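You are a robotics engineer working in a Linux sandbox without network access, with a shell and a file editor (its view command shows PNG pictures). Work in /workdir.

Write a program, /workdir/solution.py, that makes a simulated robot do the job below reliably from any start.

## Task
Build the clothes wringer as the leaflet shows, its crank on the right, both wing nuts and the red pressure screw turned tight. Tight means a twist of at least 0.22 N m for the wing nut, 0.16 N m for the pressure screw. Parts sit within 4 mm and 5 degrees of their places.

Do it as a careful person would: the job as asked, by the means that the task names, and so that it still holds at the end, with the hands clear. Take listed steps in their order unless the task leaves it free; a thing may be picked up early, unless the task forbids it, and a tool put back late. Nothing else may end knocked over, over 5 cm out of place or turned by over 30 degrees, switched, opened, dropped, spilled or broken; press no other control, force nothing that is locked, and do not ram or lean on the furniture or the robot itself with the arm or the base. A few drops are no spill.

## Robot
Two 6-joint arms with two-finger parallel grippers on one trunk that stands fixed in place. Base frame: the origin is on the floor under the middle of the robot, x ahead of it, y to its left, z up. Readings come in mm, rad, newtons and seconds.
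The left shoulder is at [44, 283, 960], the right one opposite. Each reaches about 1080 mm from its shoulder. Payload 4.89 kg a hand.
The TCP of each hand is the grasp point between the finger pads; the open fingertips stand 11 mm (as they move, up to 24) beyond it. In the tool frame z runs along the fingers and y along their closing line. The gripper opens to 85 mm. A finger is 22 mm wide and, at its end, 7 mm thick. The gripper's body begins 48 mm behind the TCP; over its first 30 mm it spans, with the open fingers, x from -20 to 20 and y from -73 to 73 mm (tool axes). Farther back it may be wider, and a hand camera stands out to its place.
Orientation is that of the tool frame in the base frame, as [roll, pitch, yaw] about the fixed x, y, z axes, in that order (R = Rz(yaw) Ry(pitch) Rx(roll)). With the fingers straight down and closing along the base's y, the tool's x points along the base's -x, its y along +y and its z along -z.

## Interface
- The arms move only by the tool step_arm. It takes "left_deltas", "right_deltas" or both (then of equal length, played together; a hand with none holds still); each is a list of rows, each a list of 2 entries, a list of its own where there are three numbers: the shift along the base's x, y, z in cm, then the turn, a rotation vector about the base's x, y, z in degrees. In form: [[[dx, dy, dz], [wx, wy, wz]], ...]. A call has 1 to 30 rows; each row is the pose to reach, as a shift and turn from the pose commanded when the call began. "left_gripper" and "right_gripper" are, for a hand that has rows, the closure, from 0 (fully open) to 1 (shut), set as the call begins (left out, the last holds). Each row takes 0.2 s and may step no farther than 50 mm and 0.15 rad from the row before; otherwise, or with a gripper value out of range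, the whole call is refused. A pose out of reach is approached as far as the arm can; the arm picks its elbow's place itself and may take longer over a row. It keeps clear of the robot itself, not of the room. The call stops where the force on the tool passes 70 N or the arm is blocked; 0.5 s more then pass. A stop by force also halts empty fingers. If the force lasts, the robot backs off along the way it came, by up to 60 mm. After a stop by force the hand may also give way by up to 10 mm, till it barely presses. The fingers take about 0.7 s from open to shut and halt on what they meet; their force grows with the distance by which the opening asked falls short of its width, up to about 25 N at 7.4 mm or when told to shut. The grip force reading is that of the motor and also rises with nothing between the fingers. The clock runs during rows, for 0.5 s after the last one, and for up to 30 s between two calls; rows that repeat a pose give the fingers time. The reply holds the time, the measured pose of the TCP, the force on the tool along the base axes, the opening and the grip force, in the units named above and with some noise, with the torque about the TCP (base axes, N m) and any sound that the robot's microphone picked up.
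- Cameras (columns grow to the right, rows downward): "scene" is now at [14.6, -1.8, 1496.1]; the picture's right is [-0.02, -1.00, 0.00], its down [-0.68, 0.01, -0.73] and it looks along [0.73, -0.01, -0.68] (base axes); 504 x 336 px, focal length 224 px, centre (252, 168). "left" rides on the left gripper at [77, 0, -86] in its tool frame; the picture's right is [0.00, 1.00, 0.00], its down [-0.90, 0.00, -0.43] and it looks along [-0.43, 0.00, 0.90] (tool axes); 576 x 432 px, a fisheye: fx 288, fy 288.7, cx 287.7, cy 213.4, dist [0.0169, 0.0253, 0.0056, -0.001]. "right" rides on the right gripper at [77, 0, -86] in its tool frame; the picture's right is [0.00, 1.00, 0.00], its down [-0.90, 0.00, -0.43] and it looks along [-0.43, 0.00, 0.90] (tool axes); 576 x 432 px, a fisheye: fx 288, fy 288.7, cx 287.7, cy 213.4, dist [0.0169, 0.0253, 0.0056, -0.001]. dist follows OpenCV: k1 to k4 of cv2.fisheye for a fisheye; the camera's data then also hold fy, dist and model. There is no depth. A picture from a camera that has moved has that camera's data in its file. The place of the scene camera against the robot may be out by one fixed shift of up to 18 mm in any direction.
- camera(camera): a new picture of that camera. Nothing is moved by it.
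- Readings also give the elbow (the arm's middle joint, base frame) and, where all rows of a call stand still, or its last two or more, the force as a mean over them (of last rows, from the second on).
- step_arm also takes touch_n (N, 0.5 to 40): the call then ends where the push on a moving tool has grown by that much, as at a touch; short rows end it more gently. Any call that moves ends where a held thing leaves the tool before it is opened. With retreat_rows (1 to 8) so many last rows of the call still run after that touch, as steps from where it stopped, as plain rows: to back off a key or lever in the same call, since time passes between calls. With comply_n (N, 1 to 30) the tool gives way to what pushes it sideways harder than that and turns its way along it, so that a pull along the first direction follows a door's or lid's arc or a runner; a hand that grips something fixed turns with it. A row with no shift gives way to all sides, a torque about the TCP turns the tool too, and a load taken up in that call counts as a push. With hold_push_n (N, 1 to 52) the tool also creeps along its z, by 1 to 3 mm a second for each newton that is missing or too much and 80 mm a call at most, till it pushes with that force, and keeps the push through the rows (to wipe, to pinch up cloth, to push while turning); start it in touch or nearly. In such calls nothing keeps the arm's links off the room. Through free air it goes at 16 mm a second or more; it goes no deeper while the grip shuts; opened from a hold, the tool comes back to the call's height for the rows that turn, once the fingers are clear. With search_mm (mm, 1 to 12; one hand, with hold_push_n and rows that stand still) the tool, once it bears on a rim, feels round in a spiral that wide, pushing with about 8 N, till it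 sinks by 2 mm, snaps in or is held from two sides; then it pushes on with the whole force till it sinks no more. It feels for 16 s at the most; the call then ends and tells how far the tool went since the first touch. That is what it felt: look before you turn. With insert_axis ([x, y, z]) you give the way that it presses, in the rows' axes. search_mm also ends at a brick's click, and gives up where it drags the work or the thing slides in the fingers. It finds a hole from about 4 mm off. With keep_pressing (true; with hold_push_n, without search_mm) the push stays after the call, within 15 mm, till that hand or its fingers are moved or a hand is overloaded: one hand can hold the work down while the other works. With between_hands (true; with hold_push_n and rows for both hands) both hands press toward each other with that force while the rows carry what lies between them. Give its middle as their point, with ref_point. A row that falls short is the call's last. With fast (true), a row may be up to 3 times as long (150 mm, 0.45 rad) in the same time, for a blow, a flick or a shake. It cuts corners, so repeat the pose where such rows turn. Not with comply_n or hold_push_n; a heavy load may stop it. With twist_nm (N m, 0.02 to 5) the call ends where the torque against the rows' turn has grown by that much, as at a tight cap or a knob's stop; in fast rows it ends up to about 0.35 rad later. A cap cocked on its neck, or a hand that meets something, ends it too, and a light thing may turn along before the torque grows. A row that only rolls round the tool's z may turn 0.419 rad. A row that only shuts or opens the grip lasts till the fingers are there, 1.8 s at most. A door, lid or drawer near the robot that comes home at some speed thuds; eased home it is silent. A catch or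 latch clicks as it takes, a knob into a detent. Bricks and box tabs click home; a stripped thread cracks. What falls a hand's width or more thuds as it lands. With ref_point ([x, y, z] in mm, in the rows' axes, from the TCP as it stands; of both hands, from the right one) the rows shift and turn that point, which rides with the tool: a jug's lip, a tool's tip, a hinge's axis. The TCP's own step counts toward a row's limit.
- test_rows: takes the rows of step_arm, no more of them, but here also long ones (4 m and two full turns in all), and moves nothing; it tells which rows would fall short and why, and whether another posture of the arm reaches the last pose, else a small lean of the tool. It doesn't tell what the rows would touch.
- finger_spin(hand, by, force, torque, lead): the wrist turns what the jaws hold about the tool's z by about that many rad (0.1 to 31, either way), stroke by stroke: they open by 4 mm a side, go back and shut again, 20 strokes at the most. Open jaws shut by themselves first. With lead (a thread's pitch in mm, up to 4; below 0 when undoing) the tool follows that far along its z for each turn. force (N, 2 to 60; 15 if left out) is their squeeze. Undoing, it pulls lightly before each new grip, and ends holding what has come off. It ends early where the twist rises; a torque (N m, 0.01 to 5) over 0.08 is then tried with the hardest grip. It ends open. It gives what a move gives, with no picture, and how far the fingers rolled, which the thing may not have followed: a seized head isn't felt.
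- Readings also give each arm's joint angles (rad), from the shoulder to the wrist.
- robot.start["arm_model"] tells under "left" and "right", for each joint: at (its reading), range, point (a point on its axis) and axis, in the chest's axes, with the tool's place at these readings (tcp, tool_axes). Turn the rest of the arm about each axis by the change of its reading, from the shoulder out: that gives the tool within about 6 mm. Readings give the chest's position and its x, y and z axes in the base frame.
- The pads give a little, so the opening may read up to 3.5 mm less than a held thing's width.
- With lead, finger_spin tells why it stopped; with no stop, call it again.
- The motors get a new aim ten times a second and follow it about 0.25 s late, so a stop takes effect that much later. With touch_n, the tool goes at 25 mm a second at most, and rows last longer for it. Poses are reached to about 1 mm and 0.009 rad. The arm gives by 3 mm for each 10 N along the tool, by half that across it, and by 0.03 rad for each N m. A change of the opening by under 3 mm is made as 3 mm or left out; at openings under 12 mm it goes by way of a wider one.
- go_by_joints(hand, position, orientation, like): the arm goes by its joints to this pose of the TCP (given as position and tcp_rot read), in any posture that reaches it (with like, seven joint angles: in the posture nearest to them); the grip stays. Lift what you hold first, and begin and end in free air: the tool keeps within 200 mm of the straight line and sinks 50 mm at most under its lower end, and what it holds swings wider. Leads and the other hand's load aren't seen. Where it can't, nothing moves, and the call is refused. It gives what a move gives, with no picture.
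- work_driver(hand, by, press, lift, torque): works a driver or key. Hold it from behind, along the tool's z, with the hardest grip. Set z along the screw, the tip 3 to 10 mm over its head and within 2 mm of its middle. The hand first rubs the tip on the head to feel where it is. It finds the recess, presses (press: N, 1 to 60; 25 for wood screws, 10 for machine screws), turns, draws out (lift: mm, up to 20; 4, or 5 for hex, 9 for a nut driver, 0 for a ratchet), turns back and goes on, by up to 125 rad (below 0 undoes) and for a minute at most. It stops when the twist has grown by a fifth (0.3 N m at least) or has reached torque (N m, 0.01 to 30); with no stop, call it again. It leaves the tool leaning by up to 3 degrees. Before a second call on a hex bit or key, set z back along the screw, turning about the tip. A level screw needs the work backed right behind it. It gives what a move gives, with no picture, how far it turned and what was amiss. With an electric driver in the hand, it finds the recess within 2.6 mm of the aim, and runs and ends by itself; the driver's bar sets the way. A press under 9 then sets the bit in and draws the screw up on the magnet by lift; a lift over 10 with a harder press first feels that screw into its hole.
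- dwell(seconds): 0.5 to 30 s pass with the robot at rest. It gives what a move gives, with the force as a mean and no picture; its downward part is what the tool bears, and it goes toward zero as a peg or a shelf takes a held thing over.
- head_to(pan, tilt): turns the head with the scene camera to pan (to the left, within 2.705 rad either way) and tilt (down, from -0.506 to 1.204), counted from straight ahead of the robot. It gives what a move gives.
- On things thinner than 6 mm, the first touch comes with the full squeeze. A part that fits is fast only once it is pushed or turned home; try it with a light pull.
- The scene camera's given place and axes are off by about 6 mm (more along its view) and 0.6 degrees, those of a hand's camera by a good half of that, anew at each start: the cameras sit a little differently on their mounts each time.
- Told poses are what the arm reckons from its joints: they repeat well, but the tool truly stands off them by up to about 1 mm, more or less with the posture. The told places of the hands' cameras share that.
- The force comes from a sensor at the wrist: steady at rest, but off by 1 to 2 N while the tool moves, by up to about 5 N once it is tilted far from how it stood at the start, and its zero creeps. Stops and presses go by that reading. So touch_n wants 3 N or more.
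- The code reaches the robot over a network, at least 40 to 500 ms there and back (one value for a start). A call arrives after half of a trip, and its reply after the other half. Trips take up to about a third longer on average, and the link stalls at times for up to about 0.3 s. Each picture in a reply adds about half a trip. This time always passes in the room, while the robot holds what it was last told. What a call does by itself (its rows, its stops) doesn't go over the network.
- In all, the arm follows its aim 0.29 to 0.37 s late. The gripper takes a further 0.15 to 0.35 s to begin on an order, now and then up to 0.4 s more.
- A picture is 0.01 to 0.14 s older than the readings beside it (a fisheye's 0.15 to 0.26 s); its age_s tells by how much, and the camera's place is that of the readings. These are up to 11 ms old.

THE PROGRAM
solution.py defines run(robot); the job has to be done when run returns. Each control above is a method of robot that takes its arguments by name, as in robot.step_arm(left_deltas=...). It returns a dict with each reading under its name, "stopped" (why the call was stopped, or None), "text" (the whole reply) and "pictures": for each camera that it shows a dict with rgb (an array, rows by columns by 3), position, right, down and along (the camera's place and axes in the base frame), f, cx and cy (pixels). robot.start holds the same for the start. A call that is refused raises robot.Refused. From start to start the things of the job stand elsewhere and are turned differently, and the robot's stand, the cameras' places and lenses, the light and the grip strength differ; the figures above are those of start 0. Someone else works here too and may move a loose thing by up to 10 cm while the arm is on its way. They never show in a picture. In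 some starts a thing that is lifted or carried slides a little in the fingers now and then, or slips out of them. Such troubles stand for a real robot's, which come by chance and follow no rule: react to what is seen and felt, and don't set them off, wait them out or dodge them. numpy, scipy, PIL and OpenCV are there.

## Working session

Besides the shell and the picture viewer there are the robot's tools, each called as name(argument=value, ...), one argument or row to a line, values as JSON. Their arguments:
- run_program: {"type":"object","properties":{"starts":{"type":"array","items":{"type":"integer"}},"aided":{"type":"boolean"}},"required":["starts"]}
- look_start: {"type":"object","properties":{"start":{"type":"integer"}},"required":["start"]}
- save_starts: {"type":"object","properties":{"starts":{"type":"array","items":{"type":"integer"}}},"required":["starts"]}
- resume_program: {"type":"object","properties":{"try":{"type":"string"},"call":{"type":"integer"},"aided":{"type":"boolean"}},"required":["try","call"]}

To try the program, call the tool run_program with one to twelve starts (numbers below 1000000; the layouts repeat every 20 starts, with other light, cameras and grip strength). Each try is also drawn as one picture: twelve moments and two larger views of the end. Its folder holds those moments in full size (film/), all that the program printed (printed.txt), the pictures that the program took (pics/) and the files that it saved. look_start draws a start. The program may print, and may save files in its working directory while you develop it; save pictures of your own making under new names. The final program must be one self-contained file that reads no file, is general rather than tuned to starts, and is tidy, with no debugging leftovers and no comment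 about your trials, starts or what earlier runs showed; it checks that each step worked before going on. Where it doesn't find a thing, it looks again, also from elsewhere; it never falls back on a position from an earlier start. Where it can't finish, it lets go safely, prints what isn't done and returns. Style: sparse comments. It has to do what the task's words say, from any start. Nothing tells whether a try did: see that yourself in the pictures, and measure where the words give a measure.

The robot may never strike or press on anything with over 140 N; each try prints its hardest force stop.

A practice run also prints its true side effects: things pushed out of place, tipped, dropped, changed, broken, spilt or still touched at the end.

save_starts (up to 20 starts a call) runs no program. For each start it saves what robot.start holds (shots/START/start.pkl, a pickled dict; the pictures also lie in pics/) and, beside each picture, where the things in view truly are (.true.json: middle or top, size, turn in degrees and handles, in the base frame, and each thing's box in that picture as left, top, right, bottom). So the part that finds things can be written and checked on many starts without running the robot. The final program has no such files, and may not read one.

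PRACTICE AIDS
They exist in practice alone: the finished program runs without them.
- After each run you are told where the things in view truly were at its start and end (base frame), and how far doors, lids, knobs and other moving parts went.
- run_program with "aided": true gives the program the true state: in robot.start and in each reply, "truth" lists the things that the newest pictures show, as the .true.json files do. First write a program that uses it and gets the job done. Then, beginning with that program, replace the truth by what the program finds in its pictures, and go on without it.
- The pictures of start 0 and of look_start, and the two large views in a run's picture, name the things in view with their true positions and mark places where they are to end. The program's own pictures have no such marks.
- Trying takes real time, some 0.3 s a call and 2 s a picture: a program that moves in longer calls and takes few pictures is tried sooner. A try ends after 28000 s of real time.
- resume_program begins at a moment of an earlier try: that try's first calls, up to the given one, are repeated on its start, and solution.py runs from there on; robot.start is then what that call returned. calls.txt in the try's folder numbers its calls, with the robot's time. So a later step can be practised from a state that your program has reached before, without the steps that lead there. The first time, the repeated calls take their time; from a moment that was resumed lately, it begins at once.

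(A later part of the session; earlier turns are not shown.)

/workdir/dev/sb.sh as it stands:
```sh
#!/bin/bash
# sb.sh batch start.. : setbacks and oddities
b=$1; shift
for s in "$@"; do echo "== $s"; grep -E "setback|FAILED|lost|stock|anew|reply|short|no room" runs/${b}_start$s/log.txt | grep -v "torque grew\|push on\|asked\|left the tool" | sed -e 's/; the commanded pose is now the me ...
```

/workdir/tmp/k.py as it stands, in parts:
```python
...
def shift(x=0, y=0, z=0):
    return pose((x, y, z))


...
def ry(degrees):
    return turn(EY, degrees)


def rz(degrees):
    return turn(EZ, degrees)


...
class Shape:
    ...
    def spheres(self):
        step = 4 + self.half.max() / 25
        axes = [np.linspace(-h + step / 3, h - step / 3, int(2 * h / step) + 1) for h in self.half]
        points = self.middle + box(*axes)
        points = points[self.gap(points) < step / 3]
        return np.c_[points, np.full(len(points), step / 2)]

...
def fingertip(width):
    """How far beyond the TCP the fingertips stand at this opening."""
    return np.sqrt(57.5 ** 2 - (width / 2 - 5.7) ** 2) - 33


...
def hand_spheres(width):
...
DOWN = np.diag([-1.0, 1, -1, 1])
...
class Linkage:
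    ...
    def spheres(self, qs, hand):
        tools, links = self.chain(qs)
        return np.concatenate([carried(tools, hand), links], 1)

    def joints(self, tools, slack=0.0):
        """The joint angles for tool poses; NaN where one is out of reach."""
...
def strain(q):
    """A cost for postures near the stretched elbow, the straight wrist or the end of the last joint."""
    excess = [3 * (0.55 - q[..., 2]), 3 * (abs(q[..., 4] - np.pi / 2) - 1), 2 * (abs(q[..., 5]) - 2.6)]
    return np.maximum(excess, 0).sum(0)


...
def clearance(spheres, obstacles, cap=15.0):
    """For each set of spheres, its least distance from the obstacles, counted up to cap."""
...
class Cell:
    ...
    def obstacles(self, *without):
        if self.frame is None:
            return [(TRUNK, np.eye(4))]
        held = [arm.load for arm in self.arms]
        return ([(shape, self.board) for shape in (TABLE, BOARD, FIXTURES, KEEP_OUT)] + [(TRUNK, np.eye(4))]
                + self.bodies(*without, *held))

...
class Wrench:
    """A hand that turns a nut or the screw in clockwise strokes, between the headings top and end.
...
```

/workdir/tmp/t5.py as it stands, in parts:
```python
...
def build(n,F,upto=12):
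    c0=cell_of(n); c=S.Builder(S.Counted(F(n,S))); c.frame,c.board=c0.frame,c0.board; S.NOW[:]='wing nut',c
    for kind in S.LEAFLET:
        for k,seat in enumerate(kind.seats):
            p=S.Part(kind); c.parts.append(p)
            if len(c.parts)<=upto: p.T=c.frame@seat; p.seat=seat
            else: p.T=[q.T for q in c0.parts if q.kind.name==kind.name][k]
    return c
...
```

View /workdir/tmp/a.png

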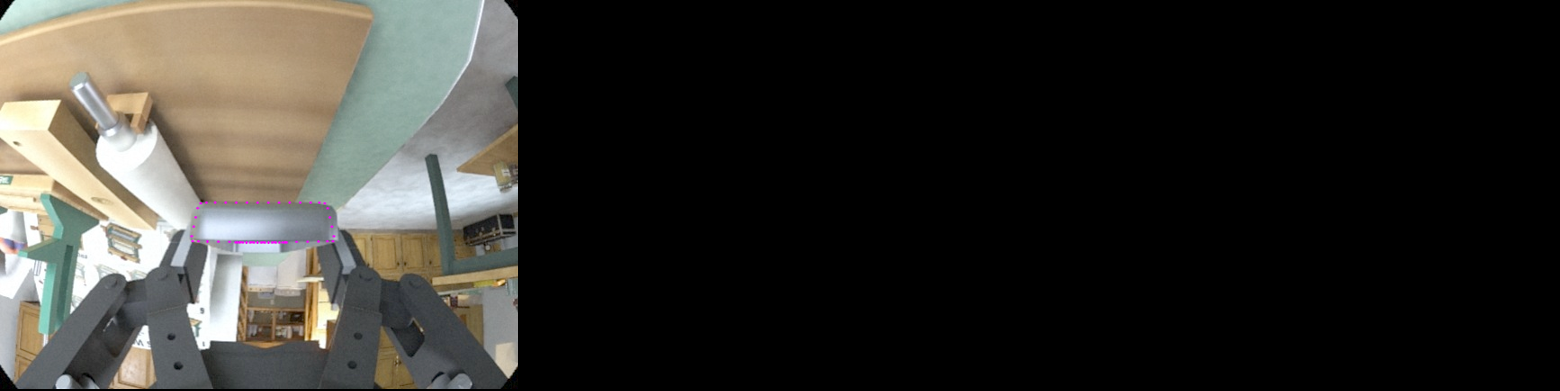

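```bash
cd /workdir && W=150 N=40 dev/sb.sh 023 59 41 42 48
```

```text
== 59
382 849s setback the part is no longer where it was T(-180 53 4)/-96.0 382:(-199 -55 4)/38.0
603 1326s frame anew 0.53 (0.4 -1.2 -1.3 -0.1 -0.3 -0.2)
1064 2119s frame anew 0.51 (-0.3 0.0 1.2 0 0 -0.2)
1064 2119s setback the part slipped out of the fingers T(-14 108 209)/-16.0 1064:(14 -112 211)/-177.0
1224 2383s frame anew 0.51 (-0.3 -0.1 0.2 0 0 -0.1)
1237 2410s setback the fingers met something T(-216 -135 7)/-137.0
1543 3006s frame anew 0.54 (0.0 -0.6 -1.1 -0.1 0.2 0.1)
1562 3042s setback there is no free way for the arm T(-6 -338 70)/4.0 1551:(-60 -2 14)/-90.0
1563 3043s setback there is no free way for the arm T(-6 -338 70)/4.0 1551:(-60 -2 14)/-90.0
1564 3044s setback there is no free way for the arm T(-6 -338 70)/4.0 1551:(-60 -2 14)/-90.0
1565 3045s setback there is no free way for the arm T(-6 -338 70)/4.0 1551:(-60 -2 14)/-90.0
1566 3046s setback there is no free way for the arm T(-6 -338 70)/4.0 1551:(-60 -2 14)/-90.0
1567 3047s setback there is no free way for the arm T(-6 -338 70)/4.0 1551:(-60 -2 14)/-90.0
1568 3048s setback there is no free way for the arm T(-6 -338 70)/4.0 1551:(-60 -2 14)/-90.0
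1569 3049s setback there is no free way for the arm T(-6 -338 70)/4.0 1551:(-60 -2 14)/-90.0
1570 3050s setback there is no free way for the arm T(-6 -338 70)/4.0 1551:(-60 -2 14)/-90.0
1570 3050s FAILED the feed board could not be put in
== 41
594 1274s frame anew 0.54 (1.2 0.3 -0.9 0.1 -0.3 0)
594 1274s setback the part slipped out of the fingers T(-15 110 211)/12.0 594:(-150 -49 6)/84.0
673 1425s frame anew 0.54 (-0.1 -0.4 1.2 0 0 -0.1)
835 1821s frame anew 0.52 (0.4 0.3 0.2 0 -0.1 0.0)
835 1821s setback the part slipped out of the fingers T(-14 110 210)/31.0 835:(15 -110 213)/-154.0
958 2066s frame anew 0.53 (0.2 -0.2 0.1 0 -0.1 -0.1)
958 2066s setback a move was refused: row 1 steps farther than a row can; nothing moved T(-14 110 210)/32.0 958:(15 -110 210)/109.0
1209 2454s frame anew 0.47 (11.6 -9.6 -0.3 0.1 0.3 -7.7)
1209 2454s setback the part slipped out of the fingers T(12 101 210)/24.0 1209:(12 -121 210)/98.0
1260 2546s frame anew 0.53 (-0.4 0.2 0 0 -0.1 0.2)
1289 2610s frame anew 0.63 (0.3 0.6 -0.7 0.0 -0.1 0.1)
1353 2703s setback the part does not go in T(13 -11 227)/82.0
1565 3172s frame anew 0.54 (0.5 -1.0 0.7 0 0 0)
== 42
10 18s   short (left hand out of reach, approached as far as the arm can: row 10 (row 10: the arm would meet the robot's body; short by 3.0 mm and 0.0
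554 1185s frame anew 0.57 (0.3 0.1 -0.4 0 -0.1 0.0)
751 1614s setback the fingers missed the part T(-14 110 210)/52.0 751:(-104 -167 6)/6.0
770 1695s setback the fingers missed the part T(-105 -169 6)/7.0
1076 2424s frame anew 0.56 (0.8 0.1 0.3 0.0 -0.2 -0.1)
1252 2835s frame anew 0.58 (-0.9 -0.1 -1.5 0.0 0.2 -0.1)
== 48
83 205s setback the part met something over its seat T(-189 119 10)/-44.0 83:(-10 111 222)/-93.0
161 324s setback the part does not go in T(1 109 194)/-91.0
623 1341s frame anew 0.59 (1.5 0.5 0.1 0 -0.1 -0.5)
623 1341s setback the part slipped out of the fingers T(-182 20 9)/0.0 623:(-14 111 211)/155.0
925 1832s frame anew 0.59 (-0.5 -0.2 -0.3 0 -0.1 -0.1)
1158 2311s frame anew 0.58 (-0.1 -0.3 0.1 0.0 0 -0.1)
1158 2311s setback the part slipped out of the fingers T(13 -110 212)/-23.0 1158:(-14 111 209)/68.0
1345 2653s frame anew 0.60 (-0.2 -0.2 -0.3 0 0.1 -0.2)
1358 2685s setback the fingers met something T(-213 -96 8)/158.0
1569 3190s frame anew 0.59 (-0.1 0.2 0.2 0 0 0.1)
1616 3302s frame anew 0.57 (0.5 0.3 -0.1 0.0 0 0)
1681 3402s setback the part does not go in T(-44 3 125)/-91.0 1681:(-62 -0 14)/-90.0
1695 3438s frame anew 0.57 (0.2 0.1 0 0.0 0 0.0)
```

```bash
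cd /workdir && L=runs/023_start41/log.txt; grep -n "swing\|wings\|setback\|=== step" $L | sed -n '10,60p' | cut -c1-150; echo; awk '$1>=560 && $1<=594' $L | cut -c1-150 | sed 's/-0\.0/0/g'
```

```text
144:392 828s === step 9 wing nut
158:427 898s swing 1.43 left 30.00 -322.50 90.00
159:432 913s wings 0.50 290.62 (0.0 0.6 -0.9 0.1 -0.7 60.2) #54 T432:(-15 110 216)/61.0 432:(-150 -49 6)/84.0
255:594 1274s setback the part slipped out of the fingers T594:(-15 110 211)/12.0 594:(-150 -49 6)/84.0
256:594 1274s swing 1.43 left 30.00 -322.50 90.00
257:599 1292s wings 0.53 256.65 (0.4 0.5 -5.4 0.1 0.1 11.4) #55 T599:(-15 110 211)/12.0 599:(-150 -49 6)/84.0
303:678 1442s wings 0.50 284.04 (-0.1 0.6 -6.9 -0.5 1.0 30.1) #56 T678:(-14 110 210)/31.0 678:(-150 -49 6)/84.0
304:678 1442s === step 10 wing nut
323:734 1564s swing 1.45 right 30.00 -292.50 90.00
324:739 1579s wings 0.49 284.08 (2.0 0.4 -2.1 0.6 -0.3 135.6) #64 T739:(-14 110 210)/31.0 739:(15 -110 216)/136.0
376:835 1821s setback the part slipped out of the fingers T835:(-14 110 210)/31.0 835:(15 -110 213)/-154.0
377:835 1821s swing 1.45 right 30.00 -292.50 90.00
378:839 1833s wings 0.44 277.76 (1.5 0.2 -5.8 0.1 0.6 24.7) #65 T839:(-14 110 210)/31.0 839:(15 -110 213)/-154.0
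451:958 2066s setback a move was refused: row 1 steps farther than a row can; nothing moved T958:(-14 110 210)/32.0 958:(15 -110 210)/109.0
452:958 2066s swing 1.45 right 30.00 -292.50 90.00
453:962 2078s wings 0.46 218.72 (1.5 0.1 -8.9 0.3 0.1 109.2) #66 T962:(-14 110 210)/32.0 962:(15 -110 210)/109.0
627:1209 2454s setback the part slipped out of the fingers T1209:(12 101 210)/24.0 1209:(12 -121 210)/98.0
628:1209 2454s swing 1.44 right 30.00 -300.00 90.00
629:1213 2466s wings 0.51 263.84 (1.1 0.5 -8.1 -0.4 -0.0 106.2) #67 T1213:(12 101 210)/24.0 1213:(12 -121 210)/98.0
657:1264 2555s wings 0.46 235.92 (0.5 -0.2 -7.2 -0.1 0.3 70.3) #68 T1264:(12 101 210)/24.0 1264:(12 -121 210)/66.0
658:1264 2555s === step 11 pressure screw
699:1353 2703s setback the part does not go in T1353:(13 -11 227)/82.0
718:1392 2769s swing 1.55 left 45.00 -337.50 90.00
719:1397 2783s wings 0.54 222.51 (-0.8 -0.7 2.5 -0.6 0.3 103.1) #83 T1397:(11 -10 208)/97.0
818:1569 3183s wings 0.54 197.82 (-0.7 -0.4 -7.3 0.7 -1.0 106.5) #84 T1569:(12 -10 199)/98.0
819:1569 3183s === step 12 feed board

560 1204s    loads (-0.1 -0.1 -0.1)
563 1207s    loads (-0.2 -0.2 -0.2)
563 1207s   probe 0.02
564 1209s   shut 37.40 (0.6 0.4 2.4) 00
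565 1212s   turn False 41.91 (1.3 -0.5 0.7) 0.11 24.74 (917.6 123.3)
566 1215s   turn False 09 (1.0 0.4 0.4) 0.14 24.64 (917.6 123.2)
569 1222s   shut 14.40 (1.5 -2.1 0.0) 0.03
570 1224s   turn False 44.89 (-1.9 0.6 0.5) 0.15 24.34 (917.7 123.1)
571 1227s   turn False 0.08 (-0.9 0.9 0.4) 0.17 24.04 (917.7 123.3)
574 1235s   shut 37.10 (4.1 -3.6 -0.6) 0.01
575 1236s   turn False 84.44 (-3.6 0.7 -0.5) 0.02 24.34 (917.7 123.3)
577 1239s    loads (-0.2 -0.1 -0.2)
580 1242s    loads (-0.2 -0.2 -0.2)
580 1242s   probe 0.06
581 1244s   shut 36.70 (-0.3 -0.4 0.1) 0.04
582 1246s   reply step_arm stopped in row 7 (left hand): the held thing left the tool; the commanded pose is now the measured one ()
594 1274s frame anew 0.54 (1.2 0.3 -0.9 0.1 -0.3 0)
594 1274s setback the part slipped out of the fingers T594:(-15 110 211)/12.0 594:(-150 -49 6)/84.0
594 1274s swing 1.43 left 30.00 -322.50 90.00
```

```bash
cd /workdir && cat > dev/tl.py <<'E'
import sys,re
run,a,b=sys.argv[1],int(sys.argv[2]),int(sys.argv[3]); out=''
for l in open(f'/workdir/runs/{run}/log.txt'):
    w=l.split()
    if len(w)<3 or not w[0].isdigit() or not a<=int(w[0])<=b: continue
    v=re.findall(r'-?\d+\.?\d*',' '.join(w[3:])); f=lambda x:'%.0f'%float(x); t=lambda x:'%.0f'%(100*float(x))
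    if w[2]=='shut': out+='\n%s w%s(%s)%s'%(w[0],v[0][:4],','.join(map(f,v[1:4])),t(v[4]))
    elif w[2]=='turn': out+=' %s%s(%s)%s'%('T' if w[3]=='True' else 't',f(v[0]),','.join(map(f,v[1:4])),t(v[4]))
    elif w[2]=='probe': out+=' P%s'%t(v[0])
    elif w[2]!='loads': out+='\n'+l.strip()[:100]
print(out.replace('-0,','0,').replace('-0)','0)'))
E
python3 dev/tl.py 023_start41 432 678; python3 dev/tl.py 023_start41 839 1264
```

```text
432 913s wings 0.50 290.62 (0.0 0.6 -0.9 0.1 -0.7 60.2) #54 T432:(-15 110 216)/61.0 432:(-150 -49 6)
435 w37.4(1,-2,0)-2 t-0(1,-3,0)2
439 w14.8(-1,1,0)2 t45(2,0,0)12 t0(3,-3,1)15
444 w37.4(0,3,2)-2 t45(2,0,1)11 t0(-1,-2,1)11
449 w14.8(-1,0,0)5 t45(2,-1,0)13 t-0(-2,-3,0)19
454 w37.8(0,0,0)-2 t84(0,0,0)7 P3
461 w37.8(0,0,0)2 t42(-2,-3,1)14 t0(1,0,0)13
466 w14.8(1,-1,0)2 t45(1,0,0)11 t-0(2,-3,1)16
471 w37.1(0,1,0)-2 t45(-3,4,2)16 t-0(3,1,3)16
476 w37.1(0,0,0)3 t45(-1,1,0)13 t-0(-1,0,3)16
481 w14.4(2,-1,0)2 t45(2,-1,0)15 t0(-2,-1,0)16
486 w37.1(0,2,0)2 t45(2,0,1)11 t0(1,-1,0)15
491 w14.4(2,-2,0)-4 t45(1,0,1)12 t0(-1,0,1)15
496 w37.1(0,0,0)-2 t45(2,0,0)13 t0(-2,0,0)18
501 w14.4(0,0,0)-1 t84(0,0,0)5 P2
508 w14.4(0,0,0)1 t42(-2,0,0)14 t1(2,0,0)12
513 w37.1(1,0,3)0 t45(-1,2,1)12 t-0(-2,1,0)16
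518 w14.4(2,-2,0)-2 t45(2,1,3)13 t0(-1,1,1)18
523 w37.1(-1,2,0)2 t84(1,0,0)5 P3
530 w37.1(0,0,0)2 t42(1,-1,0)13 t-0(-2,1,2)12
535 w37.1(-2,3,0)-3 t45(1,2,3)8 t-0(-1,1,3)16
540 w37.1(1,-1,0)-1 t45(2,-1,0)8 t0(-1,-3,1)17
545 w14.4(2,-1,0)-1 t84(0,0,0)4 P3
552 w14.4(0,0,0)1 t42(-3,0,0)13 t0(0,-1,0)18
557 w37.4(0,0,0)5 t84(0,0,0)4 P2
564 w37.4(1,0,2)-0 t42(1,0,1)11 t-0(1,0,0)14
569 w14.4(2,-2,0)3 t45(-2,1,0)15 t0(-1,1,0)17
574 w37.1(4,-4,-1)1 t84(-4,1,0)2 P6
581 w36.7(0,0,0)4
582 1246s   reply step_arm stopped in row 7 (left hand): the held thing left the tool; the commanded
594 1274s frame anew 0.54 (1.2 0.3 -0.9 0.1 -0.3 -0.0)
594 1274s setback the part slipped out of the fingers T594:(-15 110 211)/12.0 594:(-150 -49 6)/84.0
594 1274s swing 1.43 left 30.00 -322.50 90.00
599 1292s wings 0.53 256.65 (0.4 0.5 -5.4 0.1 0.1 11.4) #55 T599:(-15 110 211)/12.0 599:(-150 -49 6)
602 w14.8(0,1,2)-2 t32(1,0,1)9 t-0(1,-2,0)10
607 w37.8(0,0,0)-3 t45(2,0,0)13 t-0(-1,-2,2)21
612 w14.8(0,0,3)-0 t84(-4,1,1)8 P3
619 w14.8(0,0,0)2 t42(-3,-1,1)14 t0(2,-1,1)13
624 w37.8(0,0,0)3 t45(-2,1,2)16
626 1352s   reply step_arm stopped in row 8 (left hand): the torque grew by the amount asked; the co T7(2,0,0)-4 t2(2,0,1)21 P2
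634 w14.4(0,0,0)3
635 1366s   reply step_arm stopped in row 3 (left hand): the torque grew by the amount asked; the co T85(2,-1,1)-12 t81(0,0,0)32 P21
642 w14.4(-1,0,0)16 t74(0,0,0)34 P27
649 w14.4(0,0,0)19 t69(1,1,3)48 P35
656 w14.8(-1,2,0)25 t65(0,-1,0)49 P45
673 1425s frame anew 0.54 (-0.1 -0.4 1.2 -0.0 -0.0 -0.1)
678 1442s wings 0.50 284.04 (-0.1 0.6 -6.9 -0.5 1.0 30.1) #56 T678:(-14 110 210)/31.0 678:(-150 -49 
678 1442s === step 10 wing nut

839 1833s wings 0.44 277.76 (1.5 0.2 -5.8 0.1 0.6 24.7) #65 T839:(-14 110 210)/31.0 839:(15 -110 213
842 w14.8(0,0,0)-1 t24(0,1,0)-3 t-0(0,-2,-1)-3
847 w37.8(-2,1,1)1 t45(-6,-2,0)8 t0(2,-2,0)19
852 w14.8(-2,1,0)1 t84(1,0,-1)9 P2
859 w14.8(0,0,0)2 t42(-1,0,0)-0 t0(1,-2,0)3
864 w37.8(-1,0,0)-2 t45(-2,0,0)-1 t-0(4,1,0)1
869 w14.8(2,0,0)-3 t45(-1,-4,0)10 t-0(-1,-1,-1)13
874 w37.4(0,0,0)1 t45(-1,1,0)-5 t0(-2,-3,2)9
879 w14.4(-1,0,0)-1 t45(0,0,1)8 t-0(3,0,0)14
884 w37.1(0,0,0)1 t45(4,3,0)6 t0(2,-1,-1)12
889 w37.1(-2,1,0)-1 t45(0,0,0)5 t0(1,0,2)8
894 w14.4(0,0,0)1 t45(-2,-3,0)4 t-0(-2,-1,0)15
899 w37.1(0,0,1)2
900 1977s   reply step_arm stopped in row 6 (right hand): the torque grew by the amount asked; the c T67(1,-2,1)4 t63(-1,3,1)38 P27
907 w36.7(1,0,1)21 t56(-1,0,0)36 P21
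914 w37.4(-2,2,0)5 t50(0,1,0)16 P15
921 w37.8(0,0,0)2 t44(0,0,-1)26 P8
928 w37.8(0,-2,0)2
929 2015s   reply step_arm stopped in row 2 (right hand): the torque grew by the amount asked; the c T43(0,0,1)-38 t38(0,-1,1)22 P13
936 w37.8(0,-2,0)-6 t32(0,4,1)6 P6
943 w37.8(0,1,0)-8 t-1(4,2,-1)-39
958 2066s frame anew 0.53 (0.2 -0.2 0.1 -0.0 -0.1 -0.1)
958 2066s setback a move was refused: row 1 steps farther than a row can; nothing moved T958:(-14 11
958 2066s swing 1.45 right 30.00 -292.50 90.00
962 2078s wings 0.46 218.72 (1.5 0.1 -8.9 0.3 0.1 109.2) #66 T962:(-14 110 210)/32.0 962:(15 -110 21
965 w37.8(-1,1,0)2
966 2086s   reply step_arm stopped in row 2 (right hand): the torque grew by the amount asked; the c T41(0,1,0)-44 t36(2,2,0)12 P14
973 w37.8(0,-1,0)-6 t30(0,0,0)11 P0
980 w37.8(0,0,0)2 t-1(4,-2,-1)-20
984 w37.1(4,-1,0)4
985 2116s   reply step_arm stopped in row 3 (right hand): the torque grew by the amount asked; the c T79(2,0,0)4 t74(0,0,1)33 P20
992 w36.7(-1,0,1)13 t68(0,0,1)25 P21
999 w36.7(-1,0,1)7 t62(0,0,-1)29 P24
1006 w37.1(0,0,1)14 t56(1,-1,1)29 P17
1013 w37.8(1,-1,0)5 t49(1,0,-1)20 P11
1020 w37.8(0,0,0)4 t43(-1,0,-1)15 P7
1027 w37.8(0,1,0)2
1028 2173s   reply step_arm stopped in row 2 (right hand): the torque grew by the amount asked; the  T42(1,0,0)-35 t38(0,-1,1)31 P21
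1035 w37.8(-1,0,0)2 t31(1,-2,0)23 P8
1042 w37.8(0,-1,0)-3 t-0(3,-1,2)-4
1046 w37.4(2,-1,0)6
1047 2205s   reply step_arm stopped in row 4 (right hand): the torque grew by the amount asked; the  T74(1,0,0)5 t69(2,0,0)24 P17
1054 w37.1(1,0,0)7 t63(-2,2,1)33 P24
1061 w37.4(1,0,0)2 t57(0,0,0)15 P12
1068 w37.8(0,0,0)4 t51(1,-2,0)26 P12
1075 w37.8(-1,0,1)3 t45(-1,0,0)15 P10
1082 w37.8(0,-1,0)-4 t39(0,0,1)16 P9
1089 w37.8(0,-1,0)0 t-0(8,0,-1)-1
1093 w37.4(2,0,0)4
1094 2275s   reply step_arm stopped in row 4 (right hand): the torque grew by the amount asked; the  T75(1,1,0)-4 t69(2,0,0)30 P17
1101 w37.1(0,0,0)11 t64(0,0,1)36 P26
1108 w37.4(0,0,1)9 t57(-1,0,0)26 P16
1115 w37.8(-1,0,1)9 t52(-2,-2,0)31 P16
1122 w37.8(-1,0,0)1 t46(0,1,0)14 P8
1129 w37.8(0,1,0)-0
1130 2324s   reply step_arm stopped in row 2 (right hand): the torque grew by the amount asked; the  T43(0,-1,1)-33 t38(0,-2,0)19 P11
1137 w37.8(0,0,0)-7 t32(0,0,-1)2 P-5
1144 w37.4(0,0,0)-6 t-0(3,-3,0)-3
1148 w37.4(-3,2,1)-0
1149 2355s   reply step_arm stopped in row 5 (right hand): the torque grew by the amount asked; the  T71(-1,1,0)-5 t66(1,-1,0)25 P17
1156 w37.1(0,0,1)14 t60(2,-1,0)28 P21
1163 w37.4(0,0,0)2 t53(2,0,0)19 P14
1170 w37.8(-1,-1,0)7 t48(0,0,0)22 P12
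1177 w37.8(1,0,0)-8 t41(0,0,0)29 P15
1184 w37.8(0,-1,0)-16 t35(0,-2,0)22 P6
1191 w37.8(0,1,0)2 t-1(5,-12,2)-35
1195 w21.1(3,5,2)27 t46(6,14,5)-1
1197 2427s   reply step_arm stopped in row 5 (right hand): the held thing left the tool; the command
1209 2454s frame anew 0.47 (11.6 -9.6 -0.3 0.1 0.3 -7.7)
1209 2454s setback the part slipped out of the fingers T1209:(12 101 210)/24.0 1209:(12 -121 210)/98
1209 2454s swing 1.44 right 30.00 -300.00 90.00
1213 2466s wings 0.51 263.84 (1.1 0.5 -8.1 -0.4 -0.0 106.2) #67 T1213:(12 101 210)/24.0 1213:(12 -12
1216 w37.8(0,2,0)-3
1217 2475s   reply step_arm stopped in row 2 (right hand): the torque grew by the amount asked; the  T38(0,-1,0)-29 t33(-1,-1,0)10 P15
1224 w37.8(0,0,0)-1 t27(0,-1,0)16 P3
1231 w37.8(-1,0,1)-2 t-0(3,-1,-1)-19
1235 w16.4(-1,4,0)46
1236 2504s   reply step_arm stopped in row 3 (right hand): the torque grew by the amount asked; the  T83(0,-2,0)44 t77(-1,-1,0)61 P53
1243 w15.6(-1,-1,1)48 t73(-3,0,0)61 P70
1260 2546s frame anew 0.53 (-0.4 0.2 -0.0 -0.0 -0.1 0.2)
1264 2555s wings 0.46 235.92 (0.5 -0.2 -7.2 -0.1 0.3 70.3) #68 T1264:(12 101 210)/24.0 1264:(12 -121
1264 2555s === step 11 pressure screw
```

```bash
cd /workdir && python3 dev/tl.py 023_start59 1500 1562 | cut -c1-170; python3 dev/tl.py 023_start59 990 1070 | tail -14| cut -c1-150; for r in "48 590 623" "48 1130 1158" "41 815 835"; do python3 dev/tl.py 023_start$r | cut -c1-110; done
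```

```text
1501 w50.8(0,0,2)-5 t45(-2,0,-2)18 t-0(1,-1,-2)16
1506 w17.6(2,-3,0)-1 t45(-2,0,-1)23 t39(1,-1,-2)19 P-1
1514 w17.6(0,0,0)-5 t1(0,-1,-1)11
1518 w50.4(0,0,0)1
1519 2964s   reply step_arm stopped in row 3 (left hand): the torque grew by the amount asked; the c T83(-4,2,0)-27 t79(4,-4,0)79 P72
1526 w50.0(0,0,0)2 t75(4,-2,0)83 P79
1543 3006s frame anew 0.54 (0.0 -0.6 -1.1 -0.1 0.2 0.1)
1547 3017s wings 0.51 200.57 (-0.1 1.1 -7.1 0.1 0.1 103.5) #71 T1547:(-1 -2 198)/103.0
1547 3017s === step 12 feed board
1551 3024s close feed board 1.20 (1.2 0.8) (-7.5 -336.1 5.4) 3.23
1551 3024s plan feed board hand (2.6 right 3.2)
1553 3028s pregrasp 0.56 232.45 (-0.2 0.4 1.7 1.5 0.2 -0.1) #72
1559 3039s grip 46.10 45.40 (-2.4 0.5 -1.4)
1561 3040s measure 0.40 151.77 (-0.7 0.6 1.4 1.3 0.5 0.1) (0.2 0.3 1.1) #73
1562 3042s plan feed board hand (0.7 right 3.7)
1562 3042s setback there is no free way for the arm T1562:(-6 -338 70)/4.0 1551:(-60 -2 14)/-90.0
1006 w37.9(1,3,0)-3 t84(0,0,0)5 P3
1013 w37.9(0,0,3)-1 t42(0,-1,0)31 t36(0,-1,0)32 P0
1021 w37.9(0,0,0)-1 t-0(6,0,0)24
1025 w14.8(-2,1,1)-3 t84(-1,0,0)3 P0
1032 w14.8(0,0,0)1
1033 2059s   reply step_arm stopped in row 8 (right hand): the torque grew by the amount asked; the  T49(1,-3,0)25 t43(0,-1,0)31 P-0
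1040 w14.4(0,1,0)-3 t-0(0,-1,0)33
1044 w37.2(0,0,0)0 t84(0,0,0)6 P-1
1051 w37.2(0,0,0)-2
1052 2090s   reply step_arm stopped in row 6 (right hand): the held thing left the tool; the command
1064 2119s frame anew 0.51 (-0.3 0.0 1.2 -0.0 -0.0 -0.2)
1064 2119s setback the part slipped out of the fingers T1064:(-14 108 209)/-16.0 1064:(14 -112 211)/
1064 2119s swing 1.44 right 30.00 -300.00 90.00
1068 2133s wings 0.53 260.81 (-0.7 1.1 -6.3 0.3 -0.3 3.1) #62 T1068:(-14 108 209)/-16.0 1068:(14 -11

590 w38.0(1,-2,0)2 t45(0,1,1)-1 t0(0,-2,1)7
595 w14.8(-1,2,0)-1 t45(0,1,1)3 t-0(0,1,2)-0
600 w37.6(0,0,0)-1 t45(0,0,1)3 t-0(0,-1,2)1
605 w14.4(2,-1,0)0 t45(0,1,1)-1 t0(0,1,1)3
610 w37.2(0,0,0)-3
611 1310s   reply step_arm stopped in row 9 (left hand): the held thing left the tool; the commanded
623 1341s frame anew 0.59 (1.5 0.5 0.1 -0.0 -0.1 -0.5)
623 1341s setback the part slipped out of the fingers T623:(-182 20 9)/0.0 623:(-14 111 211)/155.0
623 1341s swing 1.43 left 30.00 -322.50 90.00
 P-1
1132 w14.8(0,0,0)-1 t42(-1,-1,0)-5
1134 2257s   reply step_arm stopped in row 8 (right hand): the torque grew by the amount asked; the  T0(-2,-2,
1137 w37.2(0,-3,0)5 t84(0,0,0)2 P2
1144 w37.2(0,0,0)-0 t42(-1,-1,0)5
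1146 2280s   reply step_arm stopped in row 6 (right hand): the held thing left the tool; the command
1158 2311s frame anew 0.58 (-0.1 -0.3 0.1 0.0 -0.0 -0.1)
1158 2311s setback the part slipped out of the fingers T1158:(13 -110 212)/-23.0 1158:(-14 111 209)/
1158 2311s swing 1.56 right 45.00 -292.50 90.00

817 w14.8(0,0,0)2 t45(-1,-1,0)5 t-0(3,0,-1)7
822 w37.1(0,0,0)3
823 1794s   reply step_arm stopped in row 5 (right hand): the held thing left the tool; the commande
835 1821s frame anew 0.52 (0.4 0.3 0.2 -0.0 -0.1 0.0)
835 1821s setback the part slipped out of the fingers T835:(-14 110 210)/31.0 835:(15 -110 213)/-154
835 1821s swing 1.45 right 30.00 -292.50 90.00
```

View /workdir/runs/023_start59/film.png

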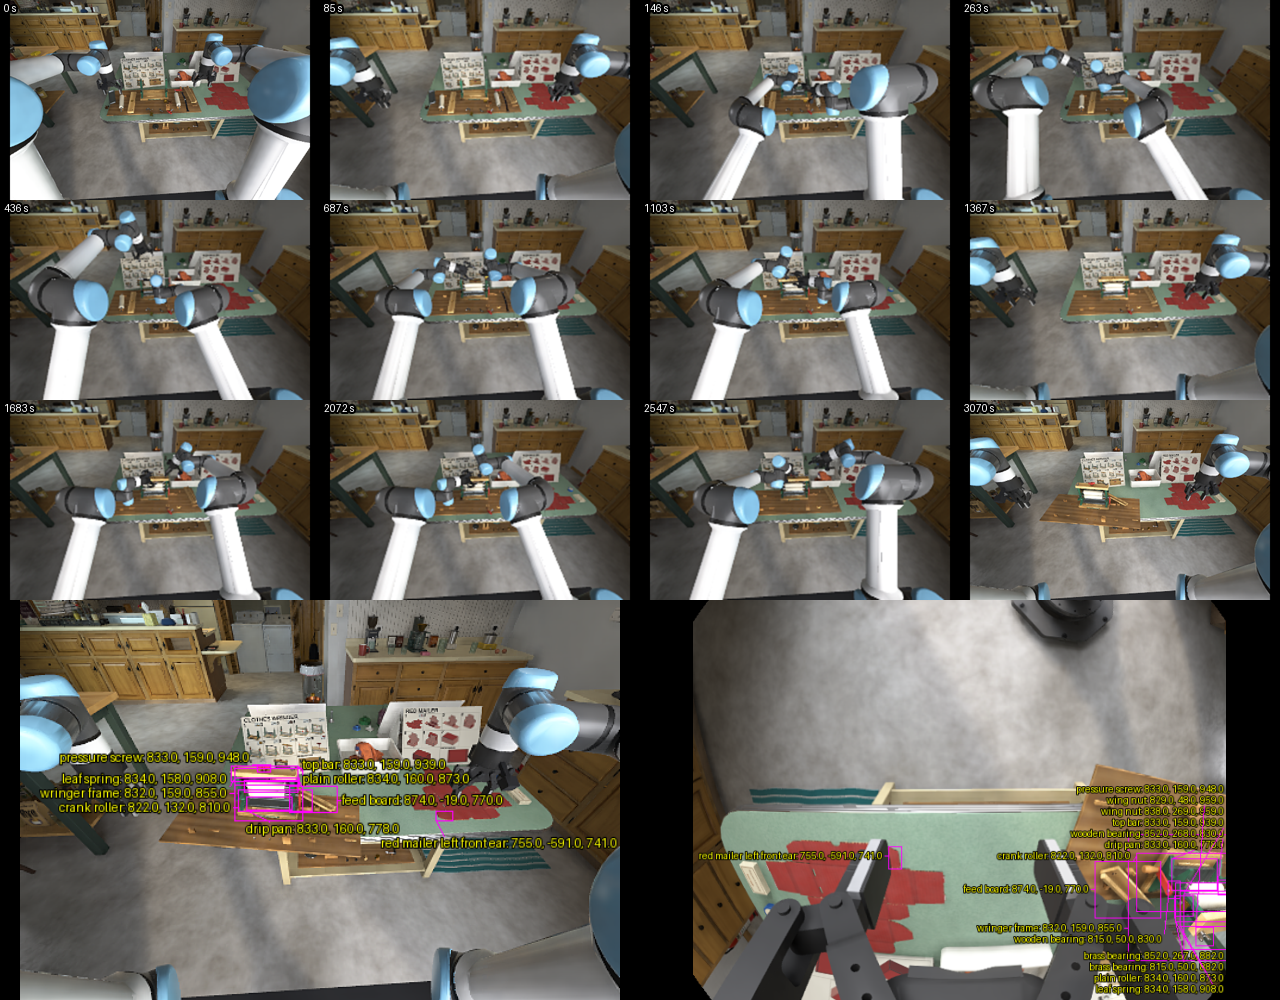

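```bash
cd /workdir && tail -4 runs/023_start59/log.txt | cut -c1-200; cat runs/023_start59/printed.txt | cut -c1-200 | tail; sed -n '1546,1600p' runs/023_start59/calls.txt | tr '\n' ';' | sed 's/ s / /g; s/step_arm/S/g'; ls runs/023_start59/film runs/023_start59/pics | tail -5;  ls runs/023_start59/film
```

```text
1569 3049s setback there is no free way for the arm T1569:(-6 -338 70)/4.0 1551:(-60 -2 14)/-90.0
1570 3050s plan feed board hand (0.7 right 3.7)
1570 3050s setback there is no free way for the arm T1570:(-6 -338 70)/4.0 1551:(-60 -2 14)/-90.0
1570 3050s FAILED the feed board could not be put in
1570 3050s FAILED the feed board could not be put in
The hands are not clear yet: there is no free way for the arm.
reached step 12 time 3070.2 setbacks 12
1546 3017.2 S;1547 3017.4 camera;1548 3020.7 S;1549 3020.9 camera;1550 3024.2 S;1551 3024.4 camera;1552 3028.3 S;1553 3028.4 camera;1554 3029.9 S;1555 3033.0 S;1556 3034.2 S;1557 3035.4 S;1558 3036.6 S;1559 3038.7 S;1560 3040.5 S;1561 3040.7 camera;1562 3042.0 S;1563 3043.0 S;1564 3044.1 S;1565 3045.2 S;1566 3046.2 S;1567 3047.3 S;1568 3048.3 S;1569 3049.4 S;1570 3050.4 S;1571 3051.5 S;1572 3052.5 S;1573 3057.7 S;1574 3059.4 S;1575 3060.7 S;1576 3061.9 S;1577 3064.2 S;1578 3066.0 S;1579 3070.2 S;717_left.png
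720_right.json
720_right.png
722_left.json
722_left.png
00_0s.png
01_85s.png
02_146s.png
03_263s.png
04_436s.png
05_687s.png
06_1103s.png
07_1367s.png
08_1683s.png
09_2072s.png
10_2547s.png
11_3070s.png
```

```bash
cd /workdir && for s in 41 42 48 51 59; do echo == $s; python3 dev/tl.py 023_start$s 0 9999 | grep -E "P(1[0-9]|[2-9][0-9])|swing" | sed 's/.*commanded pose is now//; s/.*reply step_arm.*asked; the[ a-z]*//' | cut -c1-90 | tail -$([ $s = 41 ] && echo 5 || echo 16) | tr '\n' '|'; echo; done; grep -ih "crack\|sound\|heard" runs/023_start*/log.txt | cut -c1-150 | sed 's/^[0-9]* [0-9]*s//' | sort | uniq -c
```

```text
== 41
1392 2769s swing 1.55 left 45.00 -337.50 90.00|1527 w50.3(0,0,0)0 t84(1,-1,0)22 P21|1534 w50.3(0,0,0)-1 t78(1,-2,0)23 P24|1541 w50.7(-3,1,0)-3 t72(2,-3,0)34 P33|1548 w50.7(1,-3,0)7 t69(3,-2,0)68 P67|
== 42
530 w14.0(0,0,0)19 t129(0,-1,0)44 P34|537 w14.4(0,0,0)23 t125(0,0,0)54 P42|916 2050s swing 0.79 right 0.00 -247.50 180.00|1017 w14.0(0,0,0)2 t64(1,0,0)17 P13|1024 w14.0(0,0,0)2 t58(-1,0,0)21 P16|1031 w14.0(0,0,0)5 t53(0,1,0)30 P21|1038 w14.0(0,0,1)13 t47(0,0,1)32 P24|1045 w14.4(1,0,0)17 t41(1,0,0)39 P30|1052 w14.4(1,0,0)21 t35(0,0,1)50 P38|1059 w14.4(1,0,0)25 t31(1,0,0)52 P41|1115 2489s swing 0.79 left 0.00 -285.00 180.00|T46(0,0,0)-17 t41(0,0,0)13 P12|1214 w18.0(0,0,0)0 t35(0,0,0)16 P16|1221 w17.6(0,0,0)1 t29(0,0,0)22 P21|1228 w17.6(0,0,0)0 t23(0,0,0)29 P28|1235 w17.6(0,0,0)-2 t19(0,0,0)27 P29|
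== 48
965 1916s swing 1.56 right 45.00 -292.50 90.00|1158 2311s swing 1.56 right 45.00 -292.50 90.00|1238 w37.2(0,0,1)-4 t84(-1,-1,1)15 P11|1245 w37.2(0,0,0)-3 t78(-1,-1,0)13 P12|1252 w37.2(-1,0,0)-2 t72(1,0,0)17 P18|1259 w37.2(0,0,1)16 t66(2,0,0)25 P18|1266 w37.6(0,0,0)9 t61(1,-1,0)40 P25|1273 w37.6(-1,0,0)4 t54(1,0,-1)31 P21|1280 w38.0(1,0,0)2 t48(0,0,1)10 P14|T41(1,-1,0)-49 t37(0,1,0)31 P13|1302 w38.0(0,1,0)-11 t30(2,1,0)12 P18|T78(0,-4,0)51 t72(0,-1,0)80 P73|1328 w17.1(0,-1,1)81 t68(0,-3,0)84 P77|1417 2803s swing 1.53 left 45.00 -330.00 90.00|1545 w50.2(1,-3,0)5 t84(0,0,0)22 P29|1552 w50.2(0,0,0)9 t81(-3,-1,0)38 P30|
== 51
884 w38.1(0,0,0)-1 t45(1,0,-1)23 t39(-3,-2,0)29 P10|T69(3,-1,0)16 t63(0,-1,0)43 P14|983 w36.7(-1,0,1)6 t57(1,0,0)52 P24|990 w36.7(0,0,0)4 t52(0,-1,0)31 P33|997 w36.7(-1,-1,0)3 t48(1,2,0)34 P23|1004 w36.7(0,0,0)3 t42(1,0,1)40 P23|1011 w37.5(1,0,0)24 t36(0,-1,0)41 P31|1018 w38.1(0,1,0)-9 t30(5,1,1)20 P14|1025 w38.1(-3,-1,0)14 t24(2,0,0)35 P24|1032 w38.1(0,1,-1)-6 t17(1,-1,0)25 P20|1039 w38.1(-2,0,1)-7 t11(1,-2,-1)19 P11|T89(0,0,-1)-30 t85(1,0,2)57 P40|1065 w14.3(1,0,0)28 t81(1,-2,0)70 P53|1124 2424s swing 1.53 left 45.00 -330.00 90.00|T89(-2,1,0)-26 t85(8,-4,0)92 P85|1261 w50.7(0,0,0)-4 t81(7,-2,0)71 P68|
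== 59
415 908s swing 1.43 left 30.00 -330.00 90.00|T47(0,-4,-1)-5 t42(-1,2,-1)41 P19|565 w14.4(0,3,1)11 t36(-2,0,0)29 P21|572 w14.4(0,0,0)15 t30(0,0,0)33 P28|579 w14.4(0,0,0)25 t24(-1,-1,0)48 P36|586 w14.4(-1,0,0)23 t20(0,0,0)50 P40|663 1454s swing 1.44 right 30.00 -300.00 90.00|1064 2119s swing 1.44 right 30.00 -300.00 90.00|T43(0,-1,0)-18 t38(1,-1,0)25 P13|T64(3,0,0)12 t59(2,2,0)52 P28|1200 w36.4(0,-1,0)7 t53(1,3,0)46 P33|1207 w36.4(0,1,0)5 t49(1,0,0)50 P36|1278 2486s swing 1.54 left 45.00 -337.50 90.00|T83(-4,2,0)-27 t79(4,-4,0)79 P72|1526 w50.0(0,0,0)2 t75(4,-2,0)83 P79|
```

```bash
cd /workdir && export OMP_NUM_THREADS=1 OPENBLAS_NUM_THREADS=1 && cat > tmp/w3.py <<'E'
from t5 import *
import itertools
def cover(c,part):
    w=S.Wrench(c,part); ok=np.zeros((6,24),bool); obstacles=c.obstacles(part)
    for arm,(li,lean),flip in itertools.product(c.arms,enumerate((0,15,30,45,60,75)),(0,180)):
        beyond = 7 * np.sin(np.radians(lean)) - 5 * np.cos(np.radians(lean))
        hold = shift(beyond, 0, 6) @ ry(-lean) @ DOWN @ shift(-5, 0, 6 - fingertip(w.thread.core)) @ rz(flip)
        tools = np.array([w.centre @ rz(-7.5 * k) @ hold for k in range(48)]); qs = arm.linkage.joints(tools)
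        costs = strain(qs) + 0 * arm.linkage.joints(shift(z=45) @ tools)[:, 0]; within = np.flatnonzero(np.isfinite(costs))
        if len(within):
            rooms = clearance(arm.linkage.spheres(qs[within], hand_spheres(w.wide)), obstacles + [arm.other.parked], 2); costs[within[rooms < 0.9]] = np.nan
        for first in range(48):
            run=(first+np.arange(7))%48
            if np.isfinite(costs[run]).all() and np.abs(np.diff(qs[run], axis=0)).max()<0.4: ok[li,first%24]=True
    return ''.join(str(np.argmax(o)) if o.any() else '.' for o in ok.T)
for n in (1,4,5,7,8,10,11,19):
    c=build(n,fake.Fake); print(n,*[cover(c,c.parts[k]) for k in (9,10,11)])
E
cd tmp && python3 w3.py
```

```text
1 1111222.......4332221111 333.........433222222223 222233.......33322223322
4 2222234.......3333332222 33...........33222222222 3333.........33222222233
5 33344.........4333333343 33............4322222222 4.............3332222233
7 1111112........211111111 222.3........43332233332 1222233........433322221
8 1112223........432221111 333..........43322222334 222233.........333333222
10 1111112........221111111 333..........43332233333 222223.........433322222
11 1111222.......4432211111 333.........433222222233 222233........3332333222
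19 1122223.......3333222211 344.........432222222222 22233........33322222332
```

```bash
cd /workdir && lg(){ awk -v a=$2 -v b=$3 '$1>=a && $1<=b' runs/023_start$1/log.txt | sed -e 's/-0\.0/0/g' -e 's/^\([0-9]*\) [0-9]*s/\1/' | cut -c1-${4:-135}; echo; }; lg 50 30 200 | head -70
```

```text
31 close drip pan 1.28 (2.0 3.2) (-86.2 353.1 -3.8) 1.37
31 plan drip pan seat (1.6 left 15.1)
33 pregrasp 0.49 124.62 (-1.9 0.4 -1.9 0.2 -3.7 0.5) #0
39 grip 3.20 57.50 (0.0 -0.3 -0.7)
40 setback the fingers missed the part T40:(-83 325 4)/0.0
45 close drip pan 0.91 (51.5 147.6) (-82.7 346.7 51.2) 139.13
45 plan drip pan aside (2.3 left 40.9)
47 pregrasp 0.30 184.42 (0.1 1.2 0.8 -0.6 -0.3 0.5) #1
53 grip 0.00 57.50 (-0.1 1.9 2.3)
54 setback the fingers missed the part T54:(-22 355 4)/0.0
60 close drip pan 0.99 (56.3 173.4) (-41.4 352.1 13.1) 34.26
60 plan drip pan seat (2.0 left 37.0)
63 pregrasp 0.11 110.51 (0.2 -0.2 0.8 0.4 0.4 0.8) #2
63 setback the part is no longer where it was T63:(-22 355 4)/0.0
67 close drip pan 0.91 (23.7 49.9) (-22.4 362.2 5.3) 15.65
67 plan drip pan seat (2.2 left 15.6)
69 pregrasp 0.12 119.48 (-0.1 0.1 -0.3 -0.2 0.2 -0.4) #3
69 setback the part is no longer where it was T69:(-22 355 4)/0.0
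73 close drip pan 1.20 (15.5 19.5) (-23.5 352.3 -4.0) 3.91
73 plan drip pan seat (2.2 left 3.9)
75 pregrasp 0.59 115.37 (-0.8 0.7 -0.8 1.1 0.3 0.1) #4
81 grip 58.50 57.50 (-0.5 0.1 0.0)
83 measure 0.65 84.18 (-0.2 -1.3 0.3 1.8 -1.2 0.5) (2.0 0.3 0.3) #5
84 plan drip pan seat (1.0 left 1.6)
88 measure 0.60 285.51 (2.0 0.8 12.1 -1.7 -2.7 -0.4) (0.2 0.5 0.2) 0.49 804.11 (1.7 -0.6 -0.2 0.0 0.0 -0.1) #6
88 frame 0.50 1343.17 (0.9 -0.2 0.5 0 0.0 -0.2)
92 setback the part met something over its seat T92:(-44 6 94)/93.0
94 plan drip pan seat (0.5 left 8.8)
99 measure 0.37 276.22 (-0.9 0.2 7.5 -0.3 -12.6 -0.5) (0.2 1.1 0.5) 0.52 803.22 (1.4 -0.6 0.5 0 0.0 -0.1) #7
99 frame 0.52 1357.25 (1.1 -0.4 0.1 0 0.0 -0.1)
99 no room
100 plan drip pan board (2.4 left 8.5)
109 close drip pan 1.23 (11.4 0.9) (-130.2 350.5 -5.6) 0.72
109 plan drip pan seat (1.6 left 15.2)
111 pregrasp 0.30 124.62 (0.1 0.3 -0.1 0.4 0.3 0.6) #8
117 grip 58.50 57.50 (-0.1 -0.3 -0.7)
119 measure 0.67 95.56 (5.3 0.7 10.1 -0.9 -0.6 -0.2) (0.4 0.3 0.4) #9
120 plan drip pan seat (0.7 left 16.2)
124 measure 0.61 185.72 (-0.4 -0.1 -0.3 -0.5 0.0 -0.3) (0.2 0.3 0.3) 0.53 762.57 (1.9 -0.3 -0.4 0 0.0 -0.2) #10
124 frame 0.54 1375.12 (1.4 -0.1 -0.2 0 0.1 -0.2)
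128 setback the part met something over its seat T128:(-43 7 98)/-86.0
130 plan drip pan seat (0.5 left 17.7)
135 measure 0.50 240.57 (-3.2 -0.3 -3.5 0.7 -12.2 -1.3) (0.2 0.3 0.3) 0.54 758.05 (1.8 -0.3 0.3 -0.1 0.0 -0.2) #11
135 frame 0.54 1366.00 (1.8 -0.2 0.1 -0.1 0.1 -0.4)
135 no room
136 plan drip pan board (2.3 left 17.7)
145 close drip pan 1.16 (5.3 1.9) (-125.3 348.8 -4.5) 1.98
145 plan drip pan seat (1.6 left 14.9)
147 pregrasp 0.84 124.62 (-2.1 -1.0 -0.4 -0.8 -0.3 0.1) #12
153 grip 58.00 57.50 (-0.4 -0.3 -0.7)
154   reply step_arm stopped in row 5 (left hand): the held thing left the tool; the commanded pose is now the measured one ()
154 setback the part slipped out of the fingers T154:(-126 347 4)/0.0
155 setback the part slipped out of the fingers T155:(-126 347 4)/0.0
156 setback the part slipped out of the fingers T156:(-126 347 4)/0.0
156 FAILED the drip pan could not be put in
```

```bash
cd /workdir && export OMP_NUM_THREADS=1; cat dev/sv.py; python3 dev/sv.py 023_start50 0 1 3 6 10
```

```text
# sv.py run shot[:c] ...  overlay of logged fits (":c" crops round the part)
import sys; sys.path[:0]=['/workdir/dev']
from ds import *; import dv,tool
KN={k.name:k for k in LEAFLET+[STAND]}
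def shots(run):
    S=pickle.load(open(f'/workdir/runs/{run}/shots.pkl','rb'))
    for s in S:
        vs=[]
        for d in s['views']:
            v=View.__new__(View); vars(v).update(d); v.rgb=cv2.imdecode(d['rgb'],1); v.colours=None; v.tensor=structure_tensor(v.rgb)
            v.blockers=[(hand_shape(round(v.width) if k==0 else 85),T) for k,(_,T) in enumerate(d['blockers'])]; vs.append(v)
        s['views']=vs; s['bodies']=[(KN[n].shape,T) for n,T in s['bodies']]
    return S
def full(v,items,sc=1.0):
    im=tool.gam(cv2.resize(v.rgb[...,::-1],None,fx=sc,fy=sc,interpolation=cv2.INTER_CUBIC))
    for sh,T in items:
        for p in v.edges_of(sh,T,[o for o in items if o[1] is not T])[2]: cv2.circle(im,tuple(np.round(((p+.5)*sc-.5)*16).astype(int)),10,(255,0,255),-1,cv2.LINE_AA,4)
    return im
if __name__=='__main__':
    S=shots(sys.argv[1]); ims=[]
    for a in sys.argv[2:]:
        k,*o=a.split(':'); s=S[int(k)]
        for v in s['views']: ims.append(dv.overlay(v,s['bodies'],300,pad=30,dots='n' not in o[0]) if o else full(v,s['bodies'],0.9))
    cv2.imwrite('/workdir/tmp/a.png',tool.grid(ims,3 if max(i.shape[1] for i in ims)>400 else 5))
```

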